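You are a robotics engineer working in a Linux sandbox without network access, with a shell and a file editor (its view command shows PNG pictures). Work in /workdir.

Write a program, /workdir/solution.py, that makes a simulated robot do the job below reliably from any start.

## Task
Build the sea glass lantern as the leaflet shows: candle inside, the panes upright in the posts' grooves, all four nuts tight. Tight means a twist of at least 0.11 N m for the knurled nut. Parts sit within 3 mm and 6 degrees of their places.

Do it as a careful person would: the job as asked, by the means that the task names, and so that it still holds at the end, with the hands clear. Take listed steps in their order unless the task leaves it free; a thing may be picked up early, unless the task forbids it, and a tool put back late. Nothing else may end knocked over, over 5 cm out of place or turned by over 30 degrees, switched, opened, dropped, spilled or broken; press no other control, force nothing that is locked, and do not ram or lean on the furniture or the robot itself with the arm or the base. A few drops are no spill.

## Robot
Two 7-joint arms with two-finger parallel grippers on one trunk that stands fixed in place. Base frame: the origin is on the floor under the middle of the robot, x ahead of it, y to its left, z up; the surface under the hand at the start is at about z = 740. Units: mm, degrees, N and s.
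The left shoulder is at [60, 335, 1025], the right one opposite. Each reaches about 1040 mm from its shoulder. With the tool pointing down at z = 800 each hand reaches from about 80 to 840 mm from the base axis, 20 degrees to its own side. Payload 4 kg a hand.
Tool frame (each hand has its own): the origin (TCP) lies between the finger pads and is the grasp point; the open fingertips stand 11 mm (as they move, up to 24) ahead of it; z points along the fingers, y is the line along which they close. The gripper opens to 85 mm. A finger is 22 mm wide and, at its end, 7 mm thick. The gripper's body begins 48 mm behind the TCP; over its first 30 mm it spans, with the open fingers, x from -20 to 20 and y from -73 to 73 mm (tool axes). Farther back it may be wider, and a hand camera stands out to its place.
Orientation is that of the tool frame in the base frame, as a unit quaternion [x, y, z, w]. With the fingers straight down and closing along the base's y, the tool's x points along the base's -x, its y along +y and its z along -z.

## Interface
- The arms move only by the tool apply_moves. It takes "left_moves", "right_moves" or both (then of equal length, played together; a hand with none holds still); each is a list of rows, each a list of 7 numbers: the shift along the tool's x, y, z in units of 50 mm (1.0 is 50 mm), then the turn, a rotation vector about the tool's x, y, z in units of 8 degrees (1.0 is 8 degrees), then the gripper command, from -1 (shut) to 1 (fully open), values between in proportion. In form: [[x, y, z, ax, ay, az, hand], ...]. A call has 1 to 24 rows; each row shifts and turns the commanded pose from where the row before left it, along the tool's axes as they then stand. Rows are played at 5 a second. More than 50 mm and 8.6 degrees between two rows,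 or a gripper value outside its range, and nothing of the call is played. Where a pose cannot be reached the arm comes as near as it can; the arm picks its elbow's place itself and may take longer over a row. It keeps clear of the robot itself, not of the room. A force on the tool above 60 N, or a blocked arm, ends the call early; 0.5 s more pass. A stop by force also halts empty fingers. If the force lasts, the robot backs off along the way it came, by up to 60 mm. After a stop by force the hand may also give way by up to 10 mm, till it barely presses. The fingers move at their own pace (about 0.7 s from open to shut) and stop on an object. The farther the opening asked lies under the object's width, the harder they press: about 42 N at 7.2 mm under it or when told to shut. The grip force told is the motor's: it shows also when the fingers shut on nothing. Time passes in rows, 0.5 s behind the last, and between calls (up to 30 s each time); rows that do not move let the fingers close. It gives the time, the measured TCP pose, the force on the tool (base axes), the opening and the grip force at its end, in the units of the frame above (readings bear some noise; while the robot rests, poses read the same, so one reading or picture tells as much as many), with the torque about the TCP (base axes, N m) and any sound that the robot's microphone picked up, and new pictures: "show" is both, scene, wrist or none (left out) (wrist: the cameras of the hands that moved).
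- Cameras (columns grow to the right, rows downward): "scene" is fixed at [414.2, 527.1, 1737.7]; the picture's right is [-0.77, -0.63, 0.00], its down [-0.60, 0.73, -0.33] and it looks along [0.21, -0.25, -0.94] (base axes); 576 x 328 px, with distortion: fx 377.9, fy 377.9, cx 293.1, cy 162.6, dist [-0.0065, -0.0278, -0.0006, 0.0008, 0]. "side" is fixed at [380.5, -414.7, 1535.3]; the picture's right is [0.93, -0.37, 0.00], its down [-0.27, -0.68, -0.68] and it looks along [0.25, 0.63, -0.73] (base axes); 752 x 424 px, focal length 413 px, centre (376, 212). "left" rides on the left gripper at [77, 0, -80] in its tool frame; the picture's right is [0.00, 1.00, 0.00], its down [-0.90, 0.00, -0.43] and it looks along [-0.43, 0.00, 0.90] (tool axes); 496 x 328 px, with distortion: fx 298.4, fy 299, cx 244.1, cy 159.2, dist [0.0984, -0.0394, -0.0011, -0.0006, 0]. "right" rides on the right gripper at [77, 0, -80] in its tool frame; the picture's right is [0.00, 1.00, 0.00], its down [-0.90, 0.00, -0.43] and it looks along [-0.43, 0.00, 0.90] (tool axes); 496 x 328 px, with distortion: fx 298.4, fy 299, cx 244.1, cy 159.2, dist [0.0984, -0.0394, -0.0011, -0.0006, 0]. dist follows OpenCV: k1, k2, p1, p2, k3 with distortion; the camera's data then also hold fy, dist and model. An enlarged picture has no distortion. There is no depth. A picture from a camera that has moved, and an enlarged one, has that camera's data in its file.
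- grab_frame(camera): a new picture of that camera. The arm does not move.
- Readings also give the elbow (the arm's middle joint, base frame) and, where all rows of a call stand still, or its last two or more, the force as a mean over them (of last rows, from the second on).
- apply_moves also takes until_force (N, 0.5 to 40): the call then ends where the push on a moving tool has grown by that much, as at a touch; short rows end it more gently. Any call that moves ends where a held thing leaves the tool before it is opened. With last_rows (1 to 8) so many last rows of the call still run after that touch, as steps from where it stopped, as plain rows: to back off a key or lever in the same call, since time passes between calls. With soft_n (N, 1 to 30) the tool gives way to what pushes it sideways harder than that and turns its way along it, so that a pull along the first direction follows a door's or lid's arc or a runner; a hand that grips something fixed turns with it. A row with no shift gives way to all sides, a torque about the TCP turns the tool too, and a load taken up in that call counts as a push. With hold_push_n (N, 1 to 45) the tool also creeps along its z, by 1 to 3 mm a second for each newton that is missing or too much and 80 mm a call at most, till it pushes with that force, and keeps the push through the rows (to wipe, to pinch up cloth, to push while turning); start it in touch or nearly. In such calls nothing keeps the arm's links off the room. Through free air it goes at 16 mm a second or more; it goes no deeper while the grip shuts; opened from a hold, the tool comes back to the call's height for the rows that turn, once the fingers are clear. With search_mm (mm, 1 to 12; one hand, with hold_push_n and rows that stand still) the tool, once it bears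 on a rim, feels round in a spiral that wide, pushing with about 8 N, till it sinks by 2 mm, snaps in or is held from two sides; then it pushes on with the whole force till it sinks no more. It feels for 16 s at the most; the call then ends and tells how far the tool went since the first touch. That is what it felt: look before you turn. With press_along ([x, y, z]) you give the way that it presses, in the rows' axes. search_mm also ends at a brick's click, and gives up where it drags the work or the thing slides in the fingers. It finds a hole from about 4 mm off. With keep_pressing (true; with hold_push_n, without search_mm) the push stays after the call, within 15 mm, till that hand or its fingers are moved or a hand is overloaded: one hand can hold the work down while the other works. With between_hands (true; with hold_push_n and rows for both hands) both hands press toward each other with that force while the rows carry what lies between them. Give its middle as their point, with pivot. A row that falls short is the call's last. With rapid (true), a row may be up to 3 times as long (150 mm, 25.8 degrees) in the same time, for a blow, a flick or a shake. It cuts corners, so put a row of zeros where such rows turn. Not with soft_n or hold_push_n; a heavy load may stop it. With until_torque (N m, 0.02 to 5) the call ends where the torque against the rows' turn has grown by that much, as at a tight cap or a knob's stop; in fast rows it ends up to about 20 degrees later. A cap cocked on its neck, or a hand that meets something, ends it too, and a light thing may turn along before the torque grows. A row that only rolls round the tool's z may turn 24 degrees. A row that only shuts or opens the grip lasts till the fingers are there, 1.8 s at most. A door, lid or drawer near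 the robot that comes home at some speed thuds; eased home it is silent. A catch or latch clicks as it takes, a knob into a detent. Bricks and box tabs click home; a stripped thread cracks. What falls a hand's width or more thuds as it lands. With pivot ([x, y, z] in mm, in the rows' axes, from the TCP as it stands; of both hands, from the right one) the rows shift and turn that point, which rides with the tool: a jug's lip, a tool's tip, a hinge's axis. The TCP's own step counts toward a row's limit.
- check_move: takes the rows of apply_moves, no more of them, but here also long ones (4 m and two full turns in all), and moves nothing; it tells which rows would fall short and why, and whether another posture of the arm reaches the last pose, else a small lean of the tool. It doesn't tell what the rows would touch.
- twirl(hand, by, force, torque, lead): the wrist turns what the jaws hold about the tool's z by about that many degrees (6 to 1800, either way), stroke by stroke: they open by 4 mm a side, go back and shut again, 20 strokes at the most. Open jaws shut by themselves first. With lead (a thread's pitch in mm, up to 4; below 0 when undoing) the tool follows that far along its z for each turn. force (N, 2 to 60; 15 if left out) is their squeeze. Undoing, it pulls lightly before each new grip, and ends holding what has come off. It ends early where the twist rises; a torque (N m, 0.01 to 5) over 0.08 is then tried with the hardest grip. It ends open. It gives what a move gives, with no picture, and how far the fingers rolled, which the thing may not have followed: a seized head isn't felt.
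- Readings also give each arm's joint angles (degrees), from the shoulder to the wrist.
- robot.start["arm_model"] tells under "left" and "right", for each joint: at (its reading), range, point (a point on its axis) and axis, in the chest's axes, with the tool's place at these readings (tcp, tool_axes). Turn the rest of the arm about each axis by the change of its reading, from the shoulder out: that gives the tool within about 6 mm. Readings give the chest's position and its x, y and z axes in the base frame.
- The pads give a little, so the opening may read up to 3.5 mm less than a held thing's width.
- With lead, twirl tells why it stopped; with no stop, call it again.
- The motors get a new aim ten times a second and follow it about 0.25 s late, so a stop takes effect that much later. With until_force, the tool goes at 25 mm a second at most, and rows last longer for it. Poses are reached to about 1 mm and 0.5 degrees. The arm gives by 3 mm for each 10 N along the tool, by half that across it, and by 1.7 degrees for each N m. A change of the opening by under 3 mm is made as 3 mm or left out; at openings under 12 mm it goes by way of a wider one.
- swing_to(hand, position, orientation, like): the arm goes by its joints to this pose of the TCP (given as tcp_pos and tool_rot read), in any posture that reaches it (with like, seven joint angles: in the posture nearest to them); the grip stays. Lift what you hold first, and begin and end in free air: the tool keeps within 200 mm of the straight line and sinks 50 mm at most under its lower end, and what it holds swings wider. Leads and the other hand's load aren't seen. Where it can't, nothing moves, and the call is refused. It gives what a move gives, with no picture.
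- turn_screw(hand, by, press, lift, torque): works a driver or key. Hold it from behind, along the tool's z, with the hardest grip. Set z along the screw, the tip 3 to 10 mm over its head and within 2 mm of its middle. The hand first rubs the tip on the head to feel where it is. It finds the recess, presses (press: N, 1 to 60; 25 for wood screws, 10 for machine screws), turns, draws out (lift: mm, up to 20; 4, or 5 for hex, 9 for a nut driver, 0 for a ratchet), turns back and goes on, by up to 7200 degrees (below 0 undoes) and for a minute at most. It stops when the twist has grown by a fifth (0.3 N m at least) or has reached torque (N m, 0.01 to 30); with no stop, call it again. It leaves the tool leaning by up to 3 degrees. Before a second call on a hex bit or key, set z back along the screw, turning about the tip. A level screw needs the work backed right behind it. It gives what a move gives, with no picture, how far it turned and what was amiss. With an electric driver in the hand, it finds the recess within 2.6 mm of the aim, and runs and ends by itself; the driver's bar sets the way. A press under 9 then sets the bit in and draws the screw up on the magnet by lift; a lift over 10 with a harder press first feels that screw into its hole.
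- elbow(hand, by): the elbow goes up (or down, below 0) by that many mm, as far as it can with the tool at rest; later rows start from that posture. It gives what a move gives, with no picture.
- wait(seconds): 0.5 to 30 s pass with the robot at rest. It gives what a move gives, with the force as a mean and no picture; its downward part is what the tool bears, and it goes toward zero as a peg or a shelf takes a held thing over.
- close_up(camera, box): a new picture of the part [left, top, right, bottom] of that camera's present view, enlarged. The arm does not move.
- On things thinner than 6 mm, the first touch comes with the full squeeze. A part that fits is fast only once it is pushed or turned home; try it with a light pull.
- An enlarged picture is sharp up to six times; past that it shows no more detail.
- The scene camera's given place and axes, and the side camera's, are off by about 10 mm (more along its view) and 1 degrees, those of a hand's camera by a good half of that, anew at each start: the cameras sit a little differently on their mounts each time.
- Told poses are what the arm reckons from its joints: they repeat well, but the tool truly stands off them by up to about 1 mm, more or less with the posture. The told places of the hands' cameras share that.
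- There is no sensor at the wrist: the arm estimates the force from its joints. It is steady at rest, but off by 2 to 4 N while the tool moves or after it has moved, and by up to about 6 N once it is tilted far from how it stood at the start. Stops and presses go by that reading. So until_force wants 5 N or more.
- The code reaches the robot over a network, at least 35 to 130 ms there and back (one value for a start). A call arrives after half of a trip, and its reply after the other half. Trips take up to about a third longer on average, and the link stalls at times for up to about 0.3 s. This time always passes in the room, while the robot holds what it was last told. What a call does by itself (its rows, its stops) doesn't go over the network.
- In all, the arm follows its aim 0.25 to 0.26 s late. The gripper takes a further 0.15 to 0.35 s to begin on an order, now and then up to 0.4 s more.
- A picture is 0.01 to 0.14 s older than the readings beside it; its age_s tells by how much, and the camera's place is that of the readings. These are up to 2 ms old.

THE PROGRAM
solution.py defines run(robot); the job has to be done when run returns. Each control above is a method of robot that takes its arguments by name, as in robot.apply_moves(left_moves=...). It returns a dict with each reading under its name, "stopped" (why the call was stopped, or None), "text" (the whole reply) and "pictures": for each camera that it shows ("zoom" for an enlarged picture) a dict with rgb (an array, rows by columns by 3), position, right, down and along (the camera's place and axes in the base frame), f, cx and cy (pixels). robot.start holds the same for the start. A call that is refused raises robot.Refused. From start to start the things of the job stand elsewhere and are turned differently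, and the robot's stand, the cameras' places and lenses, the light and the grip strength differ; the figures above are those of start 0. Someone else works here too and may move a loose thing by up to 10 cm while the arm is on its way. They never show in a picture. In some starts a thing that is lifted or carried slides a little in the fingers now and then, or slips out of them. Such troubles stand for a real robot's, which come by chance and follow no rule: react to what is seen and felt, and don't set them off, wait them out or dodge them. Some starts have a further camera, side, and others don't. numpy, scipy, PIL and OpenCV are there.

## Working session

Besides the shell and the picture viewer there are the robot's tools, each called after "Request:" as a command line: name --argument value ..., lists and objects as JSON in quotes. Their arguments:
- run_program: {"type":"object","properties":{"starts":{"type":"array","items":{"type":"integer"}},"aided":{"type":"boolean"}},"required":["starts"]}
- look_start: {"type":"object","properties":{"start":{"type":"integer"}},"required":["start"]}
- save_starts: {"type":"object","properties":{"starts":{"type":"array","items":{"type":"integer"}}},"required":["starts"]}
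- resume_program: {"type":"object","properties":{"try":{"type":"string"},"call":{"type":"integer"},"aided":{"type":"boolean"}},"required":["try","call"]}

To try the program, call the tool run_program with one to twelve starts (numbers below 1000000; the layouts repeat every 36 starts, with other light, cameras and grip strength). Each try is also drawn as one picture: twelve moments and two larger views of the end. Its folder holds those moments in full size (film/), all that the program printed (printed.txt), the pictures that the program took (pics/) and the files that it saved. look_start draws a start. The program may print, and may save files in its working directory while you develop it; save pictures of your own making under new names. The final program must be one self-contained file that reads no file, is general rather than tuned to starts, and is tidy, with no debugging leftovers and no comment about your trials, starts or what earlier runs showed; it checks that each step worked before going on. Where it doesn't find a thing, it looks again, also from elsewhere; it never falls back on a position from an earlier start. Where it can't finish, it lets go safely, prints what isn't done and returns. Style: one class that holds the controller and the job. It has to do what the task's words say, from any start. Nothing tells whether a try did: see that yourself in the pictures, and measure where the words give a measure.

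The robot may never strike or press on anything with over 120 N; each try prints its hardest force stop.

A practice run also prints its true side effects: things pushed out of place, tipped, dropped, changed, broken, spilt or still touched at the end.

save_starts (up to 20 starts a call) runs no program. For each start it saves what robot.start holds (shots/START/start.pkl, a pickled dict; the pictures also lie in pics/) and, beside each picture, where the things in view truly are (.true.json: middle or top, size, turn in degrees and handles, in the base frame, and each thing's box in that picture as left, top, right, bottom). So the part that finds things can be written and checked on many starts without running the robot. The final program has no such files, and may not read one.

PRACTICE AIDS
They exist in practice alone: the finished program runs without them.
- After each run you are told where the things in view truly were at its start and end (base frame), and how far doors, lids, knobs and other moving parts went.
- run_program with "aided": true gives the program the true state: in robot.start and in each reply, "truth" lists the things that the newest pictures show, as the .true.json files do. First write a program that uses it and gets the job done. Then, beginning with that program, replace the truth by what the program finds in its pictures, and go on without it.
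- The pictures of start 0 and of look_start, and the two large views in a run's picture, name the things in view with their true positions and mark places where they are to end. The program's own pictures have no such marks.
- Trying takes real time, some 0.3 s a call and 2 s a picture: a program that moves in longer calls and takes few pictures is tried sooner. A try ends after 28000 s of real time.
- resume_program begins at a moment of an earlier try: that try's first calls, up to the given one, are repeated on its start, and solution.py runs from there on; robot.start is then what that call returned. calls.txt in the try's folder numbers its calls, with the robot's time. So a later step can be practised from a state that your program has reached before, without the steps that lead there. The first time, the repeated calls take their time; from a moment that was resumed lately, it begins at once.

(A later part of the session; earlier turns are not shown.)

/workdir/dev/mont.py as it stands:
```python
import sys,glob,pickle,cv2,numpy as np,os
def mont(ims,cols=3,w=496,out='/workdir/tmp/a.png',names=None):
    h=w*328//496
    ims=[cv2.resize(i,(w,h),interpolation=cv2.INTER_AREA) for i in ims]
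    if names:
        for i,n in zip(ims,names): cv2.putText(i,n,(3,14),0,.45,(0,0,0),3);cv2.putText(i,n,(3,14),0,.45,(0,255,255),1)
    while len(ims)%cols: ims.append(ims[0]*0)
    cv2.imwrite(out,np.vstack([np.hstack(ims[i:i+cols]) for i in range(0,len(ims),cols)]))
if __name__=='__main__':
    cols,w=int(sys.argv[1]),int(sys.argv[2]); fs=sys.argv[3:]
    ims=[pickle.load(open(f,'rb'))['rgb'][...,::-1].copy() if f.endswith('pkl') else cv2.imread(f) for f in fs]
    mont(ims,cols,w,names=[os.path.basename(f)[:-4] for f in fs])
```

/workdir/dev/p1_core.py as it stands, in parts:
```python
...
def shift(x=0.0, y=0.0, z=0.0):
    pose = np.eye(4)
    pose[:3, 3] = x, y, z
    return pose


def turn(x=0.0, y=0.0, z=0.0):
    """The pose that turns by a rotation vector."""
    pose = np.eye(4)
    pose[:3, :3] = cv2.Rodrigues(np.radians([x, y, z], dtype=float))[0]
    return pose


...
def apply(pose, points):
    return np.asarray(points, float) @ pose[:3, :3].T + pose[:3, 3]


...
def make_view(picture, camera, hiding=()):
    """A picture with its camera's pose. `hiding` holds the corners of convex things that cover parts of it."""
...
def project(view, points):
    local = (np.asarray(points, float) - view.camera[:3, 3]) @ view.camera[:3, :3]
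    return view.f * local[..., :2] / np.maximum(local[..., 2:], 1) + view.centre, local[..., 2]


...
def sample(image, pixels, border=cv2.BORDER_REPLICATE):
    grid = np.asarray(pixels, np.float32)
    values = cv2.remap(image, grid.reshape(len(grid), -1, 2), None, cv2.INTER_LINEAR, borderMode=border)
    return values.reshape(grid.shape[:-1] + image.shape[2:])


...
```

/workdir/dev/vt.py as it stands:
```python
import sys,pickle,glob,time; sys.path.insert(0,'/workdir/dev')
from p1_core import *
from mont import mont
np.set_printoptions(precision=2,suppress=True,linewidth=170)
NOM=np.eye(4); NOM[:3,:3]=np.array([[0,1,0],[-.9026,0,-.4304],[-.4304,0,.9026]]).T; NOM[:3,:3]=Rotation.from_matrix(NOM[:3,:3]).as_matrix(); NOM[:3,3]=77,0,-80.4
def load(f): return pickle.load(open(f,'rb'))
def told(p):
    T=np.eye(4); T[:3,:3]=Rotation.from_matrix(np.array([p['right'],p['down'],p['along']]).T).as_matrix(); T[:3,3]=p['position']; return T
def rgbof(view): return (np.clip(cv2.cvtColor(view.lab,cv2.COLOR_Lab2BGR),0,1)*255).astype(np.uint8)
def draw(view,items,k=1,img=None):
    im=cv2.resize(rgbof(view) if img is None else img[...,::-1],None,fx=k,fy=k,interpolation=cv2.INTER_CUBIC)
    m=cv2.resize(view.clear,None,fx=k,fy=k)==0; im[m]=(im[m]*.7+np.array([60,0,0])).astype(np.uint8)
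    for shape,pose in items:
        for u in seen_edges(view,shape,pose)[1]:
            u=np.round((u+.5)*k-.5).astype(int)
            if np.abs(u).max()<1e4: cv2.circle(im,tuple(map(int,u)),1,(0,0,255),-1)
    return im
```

View /workdir/tmp/a.png

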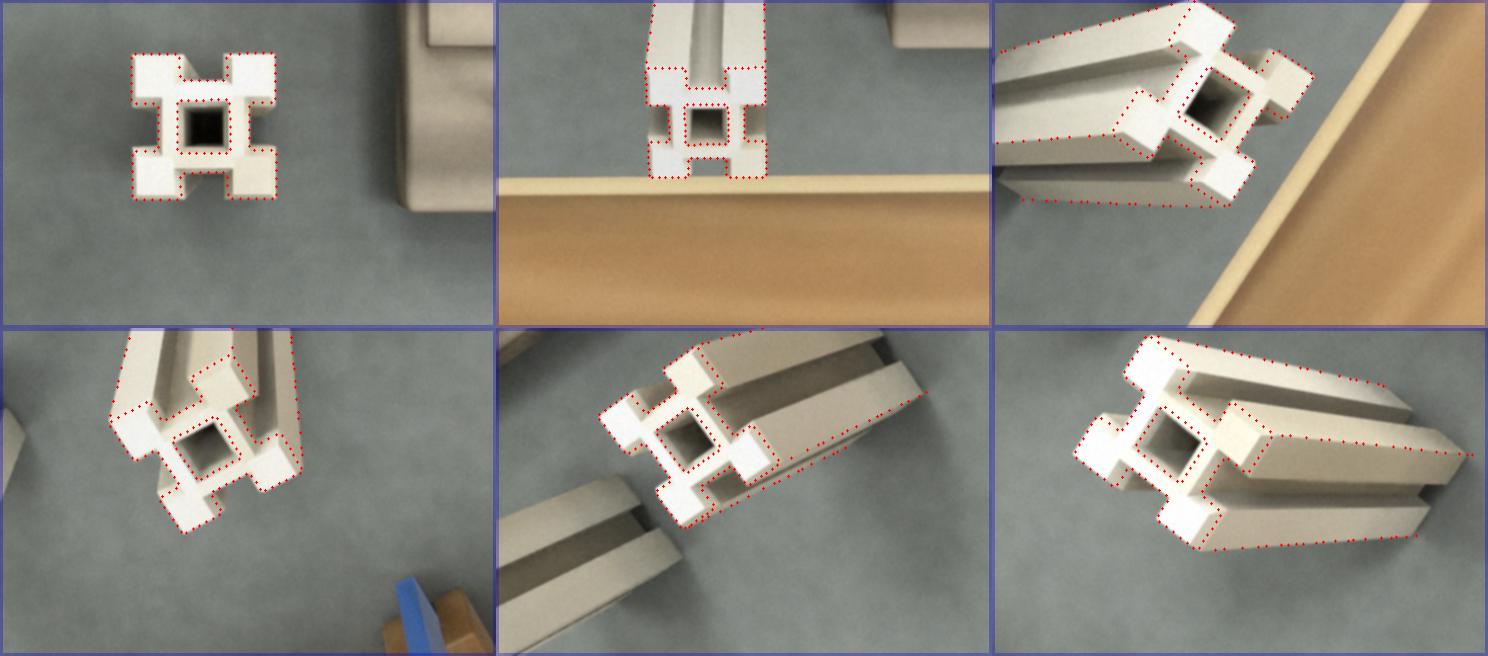

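```bash
cd /workdir; cat >> dev/vt.py <<'EOF'
def ortho(view,pose,xr,yr,res,grid=5):
    xs=np.arange(xr[0],xr[1],res); ys=np.arange(yr[0],yr[1],res); X,Y=np.meshgrid(xs,ys)
    u=project(view,apply(pose,np.dstack([X,Y,0*X])))[0]
    return sample(rgbof(view),u,cv2.BORDER_CONSTANT)
def ticks(im,xr,yr,res,grid=5,fine=1):
    im=im.copy()
    for x in np.arange(np.ceil(xr[0]/fine)*fine,xr[1],fine):
        c=int(round((x-xr[0])/res)); big=abs(x%grid)<1e-6
        im[:(12 if big else 5),c]=(0,0,255)
        if big: im[::6,c]=(0,0,255); cv2.putText(im,'%g'%x,(c+2,22),0,.4,(0,0,255))
    for y in np.arange(np.ceil(yr[0]/fine)*fine,yr[1],fine):
        c=int(round((y-yr[0])/res)); big=abs(y%grid)<1e-6
        im[c,:(12 if big else 5)]=(0,0,255)
        if big: im[c,::6]=(0,0,255); cv2.putText(im,'%g'%y,(14,c+4),0,.4,(0,0,255))
    return im
EOF
cat > tmp/t.py <<'EOF'
import sys; sys.path.insert(0,'dev')
from vt import *
cal=load('tmp/cal.pk'); row1=[];row2=[]
for d in ['runs/009_start43','runs/009_start53','runs/009_start59']:
    x=cal[d]; E=shift(*x[:3])@turn(*x[3:6]); E=E@shift(z=x[8]*.9)
    p=load(d+'/v005_fing.pkl'); v=make_view(p,NOM@E); print(p['width'])
    F=np.eye(4);F[:3,:3]=np.array([[0,1,0],[0,0,1],[1,0,0]]).T; F[0,3]=11
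    row1.append(ticks(ortho(v,F,(-22,22),(-16,28),.09),(-22,22),(-16,28),.09))
    p=load(d+'/v002_fing.pkl'); v=make_view(p,NOM@E); print(p['width'])
    F=np.eye(4);F[:3,:3]=np.array([[1,0,0],[0,0,1],[0,-1,0]]).T; F[1,3]=p['width']/2
    row2.append(ticks(ortho(v,F,(-22,22),(-29,15),.09),(-22,22),(-29,15),.09))
p=load('runs/005_start0/v011_posttop.pkl'); row2[2]=cv2.resize(p['rgb'][130:300,165:335,::-1],row2[0].shape[1::-1],interpolation=cv2.INTER_CUBIC)
cv2.imwrite('tmp/a.png',np.vstack([np.hstack(row1),np.hstack(row2)]))
EOF
python3 tmp/t.py
```

```text
14.5
85.1
14.3
85.3
14.4
85.2
```

View /workdir/tmp/a.png

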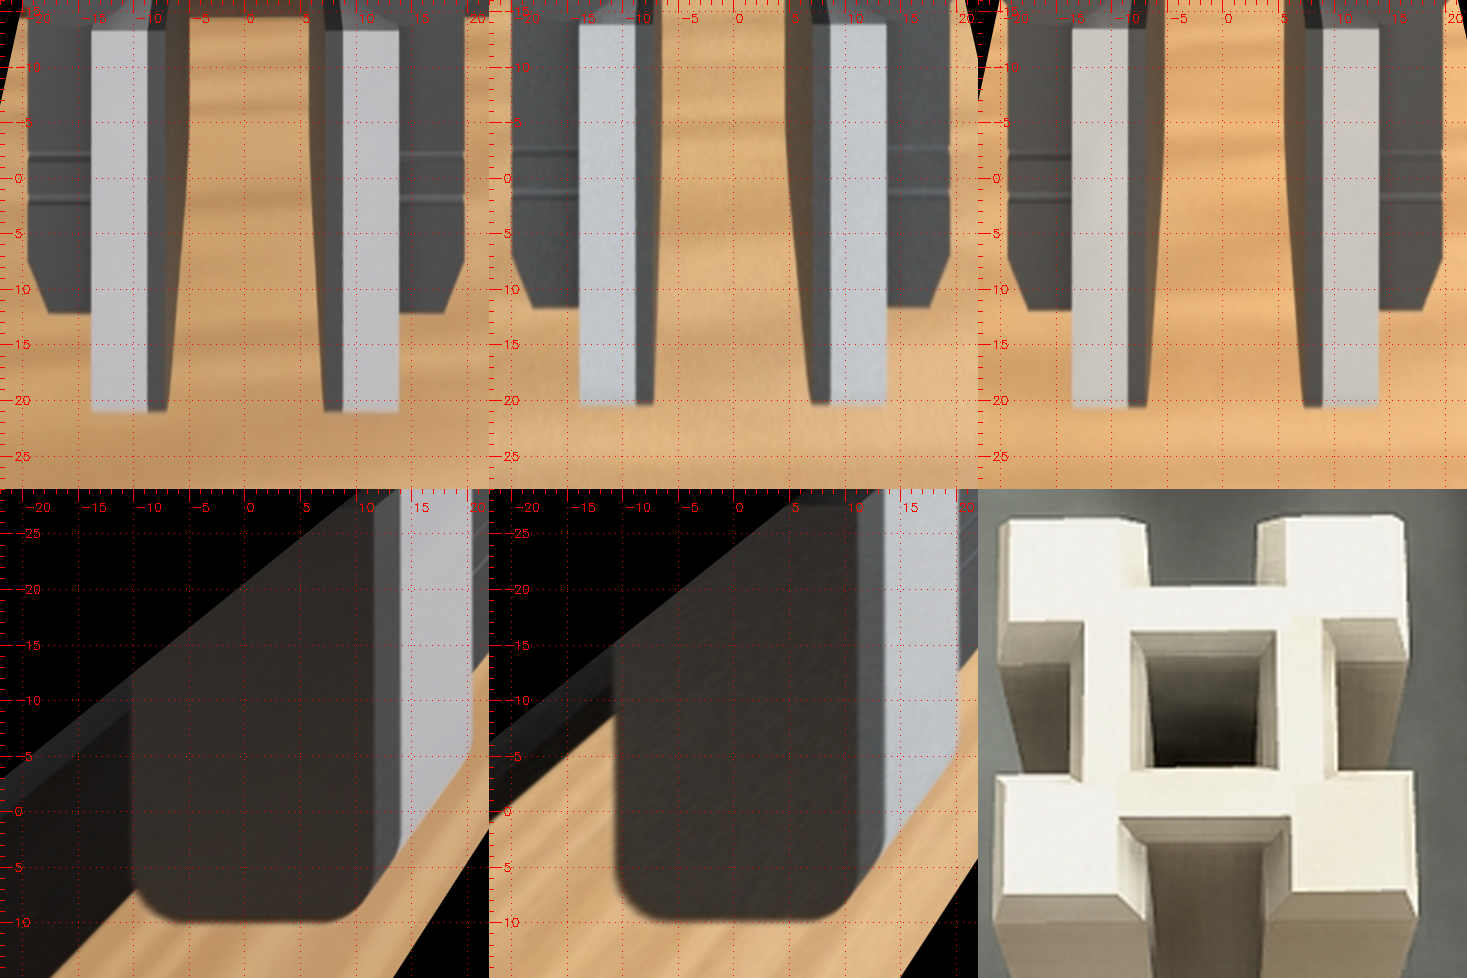

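```bash
cd /workdir && ls && ls dev runs tmp | head -120 && cat dev/p1_core.py
```

```text
dev
pics
runs
shots
solution.py
start0
tmp
dev:
__pycache__
ba.py
ex.py
kin.py
mont.py
p1_core.py
vt.py

runs:
002_start1
004_start7
005_start0
006_start0
007_start0
008_start0
009_start43
009_start45
009_start53
009_start56
009_start58
009_start59
009_start62
009_start71

tmp:
a.png
b.png
cal.pk
m0.png
m1.png
m2.png
t.py
"""Builds the sea glass lantern with the left hand, guided by that hand's camera.

Lengths are in mm and angles in degrees. A pose is a 4 x 4 matrix; a part's origin is the middle of its foot.
"""
from itertools import product
from types import SimpleNamespace as Record

import cv2
import numpy as np
from numpy.linalg import inv, norm
from scipy.spatial.transform import Rotation


# ---------------------------------------------------------------- poses

def shift(x=0.0, y=0.0, z=0.0):
    pose = np.eye(4)
    pose[:3, 3] = x, y, z
    return pose


def turn(x=0.0, y=0.0, z=0.0):
    """The pose that turns by a rotation vector."""
    pose = np.eye(4)
    pose[:3, :3] = cv2.Rodrigues(np.radians([x, y, z], dtype=float))[0]
    return pose


def turn_of(pose):
    return Rotation.from_matrix(pose[:3, :3]).as_rotvec(degrees=True)


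def placed(pose, point):
    """The same orientation at another point."""
    pose = pose.copy()
    pose[:3, 3] = point
    return pose


def apply(pose, points):
    return np.asarray(points, float) @ pose[:3, :3].T + pose[:3, 3]


def heading(vector):
    return float(np.degrees(np.arctan2(vector[1], vector[0])))


def tilt_of(pose):
    return float(np.degrees(np.arccos(np.clip(pose[2, 2], -1, 1))))


def wrap(angle, period=360.0):
    return (angle + period / 2) % period - period / 2


def apart(a, b):
    """The level distance between two poses."""
    return float(norm(a[:2, 3] - b[:2, 3]))


def unit(vectors):
    return vectors / (norm(vectors, axis=-1, keepdims=True) + 1e-12)


def downward(yaw, pitch=0.0):
    """The tool pointing down, its camera on the side `yaw`, the fingers leaning that way by `pitch`."""
    return turn(z=yaw) @ turn(x=180) @ turn(y=pitch)


# ---------------------------------------------------------------- shapes

def edge(start, end, face_a, face_b, step, sharp=True):
    """Samples of an edge: point, direction, the normals of its two faces, and whether it shows off the outline."""
    start, end = np.asarray(start, float), np.asarray(end, float)
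    count = max(1, round(norm(end - start) / step))
    points = start + (np.arange(count)[:, None] + 0.5) / count * (end - start)
    return np.c_[points, np.tile(np.r_[unit(end - start), face_a, face_b, sharp], (count, 1))]


def rim(corners, z, up, step):
    """The edges round the upper (up = 1) or lower (-1) face of a prism; a hole's corners run clockwise."""
    return np.vstack([edge((*a, z), (*b, z), (0, 0, up), unit(np.array([b[1] - a[1], a[0] - b[0], 0])), step)
                      for a, b in zip(corners, np.roll(corners, -1, 0))])


def flanks(corners, low, high, step, sharp=False):
    """The upright edges of a prism."""
    sides = np.roll(corners, -1, 0) - corners
    normals = unit(np.c_[sides[:, 1], -sides[:, 0], np.zeros(len(sides))])
    return np.vstack([edge((*corner, low), (*corner, high), normals[i - 1], normals[i], step, sharp)
                      for i, corner in enumerate(corners)])


def circle(radius, count=48, middle=(0, 0), phase=0.0):
    angles = np.radians(phase) + np.arange(count) * 2 * np.pi / count
    return radius * np.c_[np.cos(angles), np.sin(angles)] + middle


def oblong(half_x, half_y):
    return np.array([(half_x, half_y), (-half_x, half_y), (-half_x, -half_y), (half_x, -half_y)], float)


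def fourfold(corners):
    return np.vstack([np.array(corners, float) @ turn(z=angle)[:2, :2].T for angle in (0, 90, 180, 270)])


def moved_edges(pose, edges):
    directions = (edges[:, 3:12].reshape(-1, 3) @ pose[:3, :3].T).reshape(-1, 9)
    return np.c_[apply(pose, edges[:, :3]), directions, edges[:, 12]]


def block(half_x, half_y, low, high, middle=(0, 0), rounding=0.0):
    return (*middle, (low + high) / 2, half_x, half_y, (high - low) / 2, rounding)


def drum(radius, low, high, middle=(0, 0)):
    return block(radius, radius, low, high, middle, radius)


def distance(solids, points):
    """How far points lie outside the nearest of some blocks and drums; below 0 inside."""
    nearest = np.full(points.shape[:-1], np.inf)
    for solid in np.asarray(solids, float):
        out = np.abs(points - solid[:3]) - solid[3:6]
        x, y, z = out[..., 0] + solid[6], out[..., 1] + solid[6], out[..., 2]
        flat = np.hypot(np.maximum(x, 0), np.maximum(y, 0)) + np.minimum(np.maximum(x, y), 0) - solid[6]
        nearest = np.minimum(nearest, np.hypot(np.maximum(flat, 0), np.maximum(z, 0))
                             + np.minimum(np.maximum(flat, z), 0))
    return nearest


def corners_of(solid):
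    return np.array(solid[:3]) + np.array(list(product((-1, 1), repeat=3))) * solid[3:6]


# ---------------------------------------------------------------- pictures

def make_view(picture, camera, hiding=()):
    """A picture with its camera's pose. `hiding` holds the corners of convex things that cover parts of it."""
    lab = cv2.cvtColor(np.asarray(picture["rgb"], np.float32) / 255, cv2.COLOR_RGB2Lab)
    view = Record(lab=cv2.GaussianBlur(lab, (0, 0), 0.8), camera=camera, f=picture["f"], grains={},
                  centre=np.array([picture["cx"], picture["cy"]]) - 0.5, clear=np.zeros(lab.shape[:2], np.uint8))
    view.clear[3:-3, 3:-3] = 1
    for corners in hiding:
        pixels, depth = project(view, corners)
        if depth.min() > 5:
            cv2.fillConvexPoly(view.clear, cv2.convexHull(np.round(pixels).astype(np.int32)), 0)
    return view


def project(view, points):
    local = (np.asarray(points, float) - view.camera[:3, 3]) @ view.camera[:3, :3]
    return view.f * local[..., :2] / np.maximum(local[..., 2:], 1) + view.centre, local[..., 2]


def ray(view, pixels):
    flat = (np.asarray(pixels, float) - view.centre) / view.f
    return np.concatenate([flat, np.ones_like(flat[..., :1])], -1) @ view.camera[:3, :3].T


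def on_plane(view, pixels, point, normal=(0, 0, 1)):
    """Where the rays through pixels meet a plane."""
    rays, eye = ray(view, pixels), view.camera[:3, 3]
    return eye + rays * (np.dot(point - eye, normal) / np.dot(rays, normal))[..., None]


def sample(image, pixels, border=cv2.BORDER_REPLICATE):
    grid = np.asarray(pixels, np.float32)
    values = cv2.remap(image, grid.reshape(len(grid), -1, 2), None, cv2.INTER_LINEAR, borderMode=border)
    return values.reshape(grid.shape[:-1] + image.shape[2:])


def in_sight(view, pixels):
    return sample(view.clear, pixels, cv2.BORDER_CONSTANT) > 0


def seen_edges(view, shape, pose):
    """The edge samples that face the camera: their points, pixels, normals in the picture, and pixels per mm."""
    edges = shape.edges
    toward = unit(apply(inv(pose), view.camera[:3, 3]) - edges[:, :3])
    front_a, front_b = (edges[:, 6:9] * toward).sum(1) > 0, (edges[:, 9:12] * toward).sum(1) > 0
    keep = np.where(edges[:, 12] > 0, front_a | front_b, front_a != front_b)
    keep &= norm(np.cross(edges[:, 3:6], toward), axis=1) > 0.05 + 0.55 * (np.arange(len(edges)) * 0.618 % 1)
    edges, toward = edges[keep], toward[keep]
    sight_lines = edges[:, None, :3] + toward[:, None] * np.array([1.5, 3, 6, 10, 16, 25, 40])[:, None]
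    edges = edges[distance(shape.solids, sight_lines).min(1) > -0.25]
    points = apply(pose, edges[:, :3])
    pixels, depth = project(view, points)
    along = unit(project(view, points + 0.1 * edges[:, 3:6] @ pose[:3, :3].T)[0] - pixels)
    return points, pixels, np.c_[-along[:, 1], along[:, 0]], view.f / np.maximum(depth, 1)


def grain(view, shrink):
    """The direction of the edges in a picture, as a doubled angle, and near 0 where there is none."""
    if shrink not in view.grains:
        lab = cv2.resize(view.lab, None, fx=1 / shrink, fy=1 / shrink, interpolation=cv2.INTER_AREA)
        dx, dy = cv2.Scharr(lab, -1, 1, 0, scale=1 / 32), cv2.Scharr(lab, -1, 0, 1, scale=1 / 32)
        xx, yy, xy = (dx * dx).sum(2), (dy * dy).sum(2), (dx * dy).sum(2)
        weight = cv2.resize(view.clear, lab.shape[1::-1]) / (xx + yy + 2.0 + 4 * np.median(xx + yy))
        view.grains[shrink] = np.dstack([(xx - yy) * weight, 2 * xy * weight]).astype(np.float32)
    return view.grains[shrink]


def doubled(normals):
    return np.c_[normals[:, 0] ** 2 - normals[:, 1] ** 2, 2 * normals[:, 0] * normals[:, 1]]


def peaks(scores, count, spacing):
    """The highest points of a map, as (score, pixel)."""
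    scores, found = scores.copy(), []
    for _ in range(count):
        _, best, _, pixel = cv2.minMaxLoc(scores)
        found.append((best, np.array(pixel, float)))
        cv2.circle(scores, pixel, max(2, int(spacing)), -1e6, -1)
    return found


def match(view, shape, poses, reach=np.inf, count=1, cell=0.8, normal=(0, 0, 1)):
    """Slides a shape over a picture from each of some poses, within a plane; gives (score, pose), best first."""
    found = []
    for pose in poses:
        points, pixels, normals, scale = seen_edges(view, shape, pose)
        if len(points) < 8 or np.ptp(pixels, axis=0).max() > 1500:
            continue
        shrink = max(1, round(cell * scale.mean()))
        field, middle = grain(view, shrink), points.mean(0)
        home = project(view, middle)[0]
        cells = np.round((pixels - home) / shrink).astype(int)
        half = np.abs(cells).max(0)
        stencil = np.zeros((2 * half[1] + 1, 2 * half[0] + 1, 2), np.float32)
        np.add.at(stencil, (cells[:, 1] + half[1], cells[:, 0] + half[0]), doubled(normals) / len(cells))
        scores = sum(cv2.filter2D(field[..., i], -1, stencil[..., i], borderType=cv2.BORDER_CONSTANT) for i in (0, 1))
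        rows, columns = np.indices(scores.shape) * shrink
        scores[np.hypot(columns - home[0], rows - home[1]) > reach * scale.mean() + shrink] = -1
        for score, pixel in peaks(scores, count, 10 * scale.mean() / shrink):
            there = on_plane(view, (pixel + 0.5) * shrink - 0.5, middle, normal)
            found.append((score, shift(*(there - middle)) @ pose))
    return sorted(found, key=lambda hit: -hit[0])


def edge_offsets(view, shape, pose, reach):
    """Looks across each seen edge for the nearest clear step in colour.

    Gives the points, the way each is measured along, how far off its step lies, and how clear that is (0 to 1).
    """
    points, pixels, normals, scale = seen_edges(view, shape, pose)
    keep = in_sight(view, pixels) if len(points) else np.zeros(0, bool)
    if not keep.any():
        return np.zeros((0, 8))
    points, pixels, normals, scale = points[keep], pixels[keep], normals[keep], scale[keep]
    span = np.maximum(reach * scale, 1.6)[:, None]
    steps = np.arange(-int(span.max()) - 3, int(span.max()) + 4)
    lines = pixels[:, None] + steps[:, None] * normals[:, None]
    along = np.c_[normals[:, 1], -normals[:, 0]][:, None] * np.clip(0.2 * scale, 0.5, 2)[:, None, None]
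    profile = sum(sample(view.lab, lines + k * along) for k in (-1, 0, 1)) / 3
    slope = norm(profile[:, 2:] - profile[:, :-2], axis=2) / 2
    before, here, after, steps = slope[:, :-2], slope[:, 1:-1], slope[:, 2:], steps[2:-2]
    merit = np.sqrt(here) * np.maximum(1 - (steps / (span + 0.5)) ** 2, 0) * ((here >= before) & (here > after))
    best = np.arange(len(points)), merit.argmax(1)
    bend = np.minimum(before[best] - 2 * here[best] + after[best], -1e-6)
    offset = steps[best[1]] + np.clip((before[best] - after[best]) / (2 * bend), -0.5, 0.5)
    clarity = here[best] ** 4 / (here[best] ** 4 + 1.0) * (merit[best] > 0)
    ways = np.c_[normals, -(normals * (pixels - view.centre)).sum(1) / view.f] @ view.camera[:3, :3].T
    return np.c_[points, ways, offset / scale, clarity]


def fit(views, shape, pose, freedom, reaches=(2.0, 1.2, 0.7, 0.5, 0.35), axes=None):
    """Draws a shape's edges onto those in pictures; gives (the share of them that is found, the pose).

    `freedom` is how far the pose may well be off along and about x, y and z of `axes` (else the base frame's).
    """
    axes = shift(*pose[:3, 3]) if axes is None else axes
    stiffness, total = 1 / (np.asarray(freedom, float) + 1e-4) ** 2, np.zeros(6)
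    for reach in reaches:
        found = np.vstack([edge_offsets(view, shape, pose, reach) for view in views])
        points, ways = apply(inv(axes), found[:, :3]), found[:, 3:6] @ axes[:3, :3]
        slopes, change = np.c_[ways, np.radians(np.cross(points, ways))], np.zeros(6)
        for spread in reach * np.array([1.0, 0.6, 0.4, 0.3]):
            weight = found[:, 7] / (1 + ((found[:, 6] - slopes @ change) / spread) ** 2) ** 2 / 0.3 ** 2
            change = np.linalg.solve(slopes.T * weight @ slopes + np.diag(stiffness),
                                     slopes.T @ (weight * found[:, 6]) - stiffness * total)
        total += change
        pose = axes @ shift(*change[:3]) @ turn(*change[3:]) @ inv(axes) @ pose
    return support(views, shape, pose, reaches[-1]), pose


def support(views, shape, pose, reach=0.35):
    """The share of a shape's edges that pictures show where a pose puts them."""
    found = np.vstack([edge_offsets(view, shape, pose, reach) for view in views])
    return float((found[:, 7] * (np.abs(found[:, 6]) < reach)).sum() / max(len(found), 20))
```

```bash
cd /workdir && cat dev/kin.py dev/ex.py dev/vt.py dev/mont.py dev/ba.py solution.py
```

```text
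import numpy as np, cv2
from scipy.spatial.transform import Rotation as Rot
def rv(v): return cv2.Rodrigues(np.asarray(v,float))[0]
def rz(d): return rv([0,0,np.radians(d)])
def ry(d): return rv([0,np.radians(d),0])
def rx(d): return rv([np.radians(d),0,0])
def logm(R): return Rot.from_matrix(R).as_rotvec()
def down(yaw,pitch=0,roll=0):
    """camera side (tool x) points along yaw; pitch>0 leans the fingers toward the camera side"""
    return rz(yaw)@np.diag([1.,-1,-1])@ry(pitch)@rx(roll)
class Arm:
    def __init__(s,m,chest):
        s.q0=np.radians(m['at']); s.pt=np.array(m['point'])+chest; s.ax=np.array(m['axis']); s.ax/=np.linalg.norm(s.ax,axis=1)[:,None]
        s.tcp=np.array(m['tcp'])+chest; s.R=np.array(m['tool_axes']).T; s.rng=np.radians(m['range'])
    def fk(s,q):
        R=np.eye(3);t=np.zeros(3);P=[];A=[]
        for i in range(7):
            P.append(R@s.pt[i]+t);A.append(R@s.ax[i])
            r=rv(s.ax[i]*(q[i]-s.q0[i])); t=t+R@(s.pt[i]-r@s.pt[i]); R=R@r
        return R@s.tcp+t,R@s.R,np.array(P),np.array(A)
    def ik(s,p,R,q,n=60):
        q=q.copy()
        for i in range(n):
            p0,R0,P,A=s.fk(q)
            e=np.r_[p-p0,300*logm(R@R0.T)]
            if np.linalg.norm(e)<.2: break
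            J=np.vstack([np.cross(A,p0-P).T,300*A.T])
            d=J.T@np.linalg.solve(J@J.T+100*np.eye(6),e)
            d*=min(1,.3/np.abs(d).max())
            q=np.clip(q+d,s.rng[:,0],s.rng[:,1])
        return q,np.linalg.norm(e)
import numpy as np, pickle, time, cv2
from kin import *
np.set_printoptions(precision=2,suppress=True,linewidth=170)
class Ex:
    def __init__(s,robot):
        s.r=robot; s.last=robot.start; s.grip={'left':1.,'right':1.}; s.n=0; s.t0=time.time()
    def call(s,name,**k):
        r=getattr(s.r,name)(**k)
        if 'left_tcp_pos' in r: s.last=r
        return r
    def pose(s,h): return np.array(s.last[h+'_tcp_pos'],float),Rot.from_quat(s.last[h+'_tool_rot']).as_matrix()
    def rows(s,h,way,step=40,turn=8):
        p,R=s.pose(h);out=[]
        for p1,R1 in way:
            p1=p if p1 is None else np.array(p1,float); R1=R if R1 is None else R1
            w=logm(R.T@R1); n=int(max(1,np.ceil(np.linalg.norm(p1-p)/step),np.ceil(np.degrees(np.linalg.norm(w))/turn)))
            d=(p1-p)/n
            for i in range(n):
                out.append([*map(float,R.T@d/50),*map(float,np.degrees(w)/n/8),s.grip[h]]); R=R@rv(w/n)
            p=p1
        return out
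    def move(s,h,p=None,R=None,step=40,turn=8,tag='',**k):
        rows=s.rows(h,[(p,R)],step,turn)
        for i in range(0,len(rows),24):
            r=s.call('apply_moves',**{h+'_moves':rows[i:i+24]},**k)
            if r['stopped']: break
        s.rep(h,r,tag,p,R); return r
    def rep(s,h,r,tag='',p=None,R=None):
        p0,R0=s.pose(h)
        print('%.1f'%r['clock'],'rt%.0f'%(time.time()-s.t0),tag,h[0],p0,'' if p is None else 'e%s'%(p0-p),'' if R is None else 'a%.2f'%np.degrees(np.linalg.norm(logm(R0.T@R))),'F',r[h+'_contact_force'],'T',r[h+'_ft_torque'],'w',r[h+'_grip_width'],r[h+'_grasp_force'],'q',np.round(r[h+'_joint angles']).astype(int),' | '.join(l.replace('the force on the tool changed by as much as was asked','TOUCH').split('; the commanded')[0] for l in r['text'].split('\n') if not l.startswith(('left_','right_','clock','chest','left joints','right joints'))))
    def hand(s,h,w,n=1):
        s.grip[h]=float(np.clip(w/42.5-1,-1,1))
        r=s.call('apply_moves',**{h+'_moves':[[0,0,0,0,0,0,s.grip[h]]]*n}); s.rep(h,r,'grip%g'%w); return r
    def swing(s,h,p,R,like=None):
        r=s.call('swing_to',hand=h,position=[*map(float,p)],orientation=[*map(float,Rot.from_matrix(R).as_quat())],**({'like':like} if like else {})); s.rep(h,r,'swing',p,R); return r
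    def pic(s,h,tag,box=None):
        r=s.call('close_up',camera=h,box=[int(round(b)) for b in box]) if box is not None else s.call('grab_frame',camera=h)
        pic=dict(list(r['pictures'].values())[0]); pic['hand']=h; pic['truth']=r.get('truth'); pic['box']=box
        if h in s.grip: pic['tool']=s.pose(h); pic['width']=s.last[h+'_grip_width']
        s.n+=1; pickle.dump(pic,open('v%03d_%s.pkl'%(s.n,tag),'wb')); return pic
    def at(s,h,X,tag,size):
        p,R=s.pose(h); c=R.T@(np.array(X)-p)-[77,0,-80]
        v=np.array([[0,1,0],[-.9026,0,-.4304],[-.4304,0,.9026]])@c
        u=298.4*v[:2]/v[2]+[244,159]; hh=min(164,max(28,298.4*size/2/v[2])); hw=hh*496/328
        u=np.clip(u,[hw,hh],[496-hw,328-hh])
        return s.pic(h,tag,[u[0]-hw,u[1]-hh,u[0]+hw,u[1]+hh])
    def look(s,h,X,R,dist):
        s.move(h,np.array(X)-R@(np.array([77,0,-80])+dist*np.array([-.4304,0,.9026])),R)
    def truth(s,name=None,near=None,show=True):
        out={}
        for c in ('side','scene'):
            for t in s.call('grab_frame',camera=c)['truth']: out[(t['name'],tuple(t['centre']))]=t
        ts=[t for t in out.values() if name is None or name in t['name']]
        if near is not None: ts=sorted(ts,key=lambda t:np.linalg.norm(np.array(t['centre'])[:len(near)]-near))[:1]
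        if show:
            for t in ts: print('   TRUE',{k:v for k,v in t.items() if k not in ('size',)})
        return ts
    def pick(s,h,p,R,w,up,wg=0,top=1000):
        p=np.array(p,float); s.grip[h]=w/42.5-1
        s.move(h,[p[0]-10,p[1],up],R); s.move(h,p+[0,0,35],R); s.move(h,p,R,step=5,until_force=8,tag='down'); s.hand(h,wg); s.move(h,p+[0,0,30],R,step=8,tag='lift'); s.move(h,[p[0]-20,p[1],top],R)
import sys,pickle,glob,time; sys.path.insert(0,'/workdir/dev')
from p1_core import *
from mont import mont
np.set_printoptions(precision=2,suppress=True,linewidth=170)
NOM=np.eye(4); NOM[:3,:3]=np.array([[0,1,0],[-.9026,0,-.4304],[-.4304,0,.9026]]).T; NOM[:3,:3]=Rotation.from_matrix(NOM[:3,:3]).as_matrix(); NOM[:3,3]=77,0,-80.4
def load(f): return pickle.load(open(f,'rb'))
def told(p):
    T=np.eye(4); T[:3,:3]=Rotation.from_matrix(np.array([p['right'],p['down'],p['along']]).T).as_matrix(); T[:3,3]=p['position']; return T
def rgbof(view): return (np.clip(cv2.cvtColor(view.lab,cv2.COLOR_Lab2BGR),0,1)*255).astype(np.uint8)
def draw(view,items,k=1,img=None):
    im=cv2.resize(rgbof(view) if img is None else img[...,::-1],None,fx=k,fy=k,interpolation=cv2.INTER_CUBIC)
    m=cv2.resize(view.clear,None,fx=k,fy=k)==0; im[m]=(im[m]*.7+np.array([60,0,0])).astype(np.uint8)
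    for shape,pose in items:
        for u in seen_edges(view,shape,pose)[1]:
            u=np.round((u+.5)*k-.5).astype(int)
            if np.abs(u).max()<1e4: cv2.circle(im,tuple(map(int,u)),1,(0,0,255),-1)
    return im
def ortho(view,pose,xr,yr,res,grid=5):
    xs=np.arange(xr[0],xr[1],res); ys=np.arange(yr[0],yr[1],res); X,Y=np.meshgrid(xs,ys)
    u=project(view,apply(pose,np.dstack([X,Y,0*X])))[0]
    return sample(rgbof(view),u,cv2.BORDER_CONSTANT)
def ticks(im,xr,yr,res,grid=5,fine=1):
    im=im.copy()
    for x in np.arange(np.ceil(xr[0]/fine)*fine,xr[1],fine):
        c=int(round((x-xr[0])/res)); big=abs(x%grid)<1e-6
        im[:(12 if big else 5),c]=(0,0,255)
        if big: im[::6,c]=(0,0,255); cv2.putText(im,'%g'%x,(c+2,22),0,.4,(0,0,255))
    for y in np.arange(np.ceil(yr[0]/fine)*fine,yr[1],fine):
        c=int(round((y-yr[0])/res)); big=abs(y%grid)<1e-6
        im[c,:(12 if big else 5)]=(0,0,255)
        if big: im[c,::6]=(0,0,255); cv2.putText(im,'%g'%y,(14,c+4),0,.4,(0,0,255))
    return im
import sys,glob,pickle,cv2,numpy as np,os
def mont(ims,cols=3,w=496,out='/workdir/tmp/a.png',names=None):
    h=w*328//496
    ims=[cv2.resize(i,(w,h),interpolation=cv2.INTER_AREA) for i in ims]
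    if names:
        for i,n in zip(ims,names): cv2.putText(i,n,(3,14),0,.45,(0,0,0),3);cv2.putText(i,n,(3,14),0,.45,(0,255,255),1)
    while len(ims)%cols: ims.append(ims[0]*0)
    cv2.imwrite(out,np.vstack([np.hstack(ims[i:i+cols]) for i in range(0,len(ims),cols)]))
if __name__=='__main__':
    cols,w=int(sys.argv[1]),int(sys.argv[2]); fs=sys.argv[3:]
    ims=[pickle.load(open(f,'rb'))['rgb'][...,::-1].copy() if f.endswith('pkl') else cv2.imread(f) for f in fs]
    mont(ims,cols,w,names=[os.path.basename(f)[:-4] for f in fs])
from vt import *
from scipy.optimize import least_squares
POST=Record(edges=np.vstack([rim(fourfold([(7,3.6),(11,3.6),(11,11),(3.6,11),(3.6,7)]),99.5,1,1.2),rim(oblong(4,4)[::-1],100,1,1.2),flanks(oblong(11,11),0,98,3,True)]),solids=[block(7,7,0,99)]+[block(3.7,3.7,0,99,m) for m in oblong(7.3,7.3)])
cal={}
for d in sorted(glob.glob('runs/009*')):
    T=load(d+'/truth.pk'); c=sorted(t['centre'] for t in T if 'post' in t['name'])[0]
    P=shift(c[0],c[1],752); pics=[load(f) for f in sorted(glob.glob(d+'/v*cal.pkl'))]
    x=np.zeros(9)
    for it in range(2):
        obs=[];ims=[]
        for p in pics:
            v=make_view(p,told(p)@shift(*x[:3])@turn(*x[3:6])); s,Q=match(v,POST,[shift(*x[6:])@P],20,cell=.5)[0]; s2,Q=fit([v],POST,Q,[5,5,0,0,0,0])
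            obs.append((p,project(v,apply(Q,[0,0,95]))[0])); ims.append(draw(v,[(POST,Q)]))
        def res(x,mode=0):
            r=[]
            for p,u in obs:
                C=told(p)
                if mode: C=np.eye(4);C[:3,3],C[:3,:3]=p['tool'];C=C@NOM
                v=Record(camera=C@shift(*x[:3])@turn(*x[3:6]),f=p['f'],centre=np.array([p['cx'],p['cy']])-.5)
                q,z=project(v,apply(P,[0,0,95])+x[6:]); r+=list((q-u)*z/v.f)
            return r
        o=least_squares(res,x); x=o.x
    o2=least_squares(res,x,args=(1,))
    print(d[-2:],x,'rms %.3f %.3f'%(np.std(o.fun),np.std(o2.fun)),'sd',np.sqrt(np.diag(inv(o.jac.T@o.jac)))*np.std(o.fun)*1.3)
    cal[d]=x
pickle.dump(cal,open('tmp/cal.pk','wb'))
mont(ims[:6],3)
import sys; sys.path.insert(0,'/workdir/dev')
from ex import *
import io,contextlib
def run(robot):
  with contextlib.redirect_stdout(open('log.txt','w')):
    e=Ex(robot); h='left'
    e.move('right',[350,-420,1050])
    e.swing('left',[470,330,1020],down(0,10),[0,15,0,100,0,55,0])
    T=e.truth(show=False)
    for w in (85,45,14):
        e.hand(h,w); p,R=e.pose(h); tip=np.sqrt(57.5**2-(w/2-5.5)**2)-33
        for y in ([-w/2-3,w/2+3] if w>20 else [0]): e.at(h,p+R@[6,y,tip-14],'fing',36)
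    e.hand(h,85)
    for x,y in [(460,480),(680,480),(680,200),(660,-80),(460,-80),(460,200)]:
        e.look(h,[x,y,740],down(0,25.5 if x>500 else 15),390); pic=e.pic(h,'survey',[0,0,496,328]); T+=pic['truth']
    T=list({(t['name'],tuple(t['centre'])):t for t in T}.values()); pickle.dump(T,open('truth.pk','wb'))
    g=lambda n:sorted([t for t in T if n in t['name']],key=lambda t:t['centre'])
    top=lambda t,z=None:np.array([*t['centre'][:2],z or t['foot_top_z'][1]])
    az=lambda P:np.degrees(np.arctan2(P[1]-335,P[0]-60))
    P=top(g('post')[0])
    for yaw,pitch,d,u,v in [(0,25,200,0,0),(0,0,320,0,0),(-60,10,220,.5,-.3),(-120,0,200,0,0),(-120,0,300,-.4,-.3),(-50,10,210,-.5,-.3),(0,5,210,0,.35),(60,10,220,.5,-.3),(120,0,200,0,0),(120,0,300,.4,-.3),(50,10,220,-.5,-.3)]:
        R=down(yaw,pitch); e.look(h,P-d*R@(u*np.array([0,1,0])+v*np.array([-.9,0,-.43])),R,d); e.at(h,P,'cal',50)
    for t in g('pane')[1::2]:
        P=top(t); R=down(az(P),25); e.look(h,P,R,200); e.at(h,P-[0,0,30],'pane',140)
    t=g('base')[0]; P=top(t,776); R=down(az(P),25); e.look(h,P,R,310); e.at(h,P,'base',300); e.at(h,P,'ring',70)
    for i,j in [(1,1),(1,-1),(-1,1),(-1,-1)]: e.at(h,top(t)+rz(t['yaw'])@[52*i,52*j,0],'tip',30)
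    P=top(g('candle')[0],797); e.look(h,P,down(az(P),25),260); e.at(h,P,'candle',90)
    P=top(g('roof')[0],772); e.look(h,P,down(az(P),28),280); e.at(h,P,'roof',220)
    for t in sorted(g('nut'),key=lambda t:t['centre'][1]):
        P=top(t); e.look(h,P,down(az(P),25 if P[0]>500 else 15),300); e.at(h,P,'nut',55)
```

```bash
cd /workdir && python3 dev/mont.py 3 496 runs/009_start43/v00[6-9]*.pkl runs/009_start43/v01[01]*.pkl && cp tmp/a.png tmp/m0.png && python3 dev/mont.py 5 300 runs/009_start43/v00[1-5]*.pkl runs/009_start43/v012*.pkl runs/009_start43/v02[3-9]*.pkl runs/009_start43/v03*.pkl
```

```text
(no output)
```

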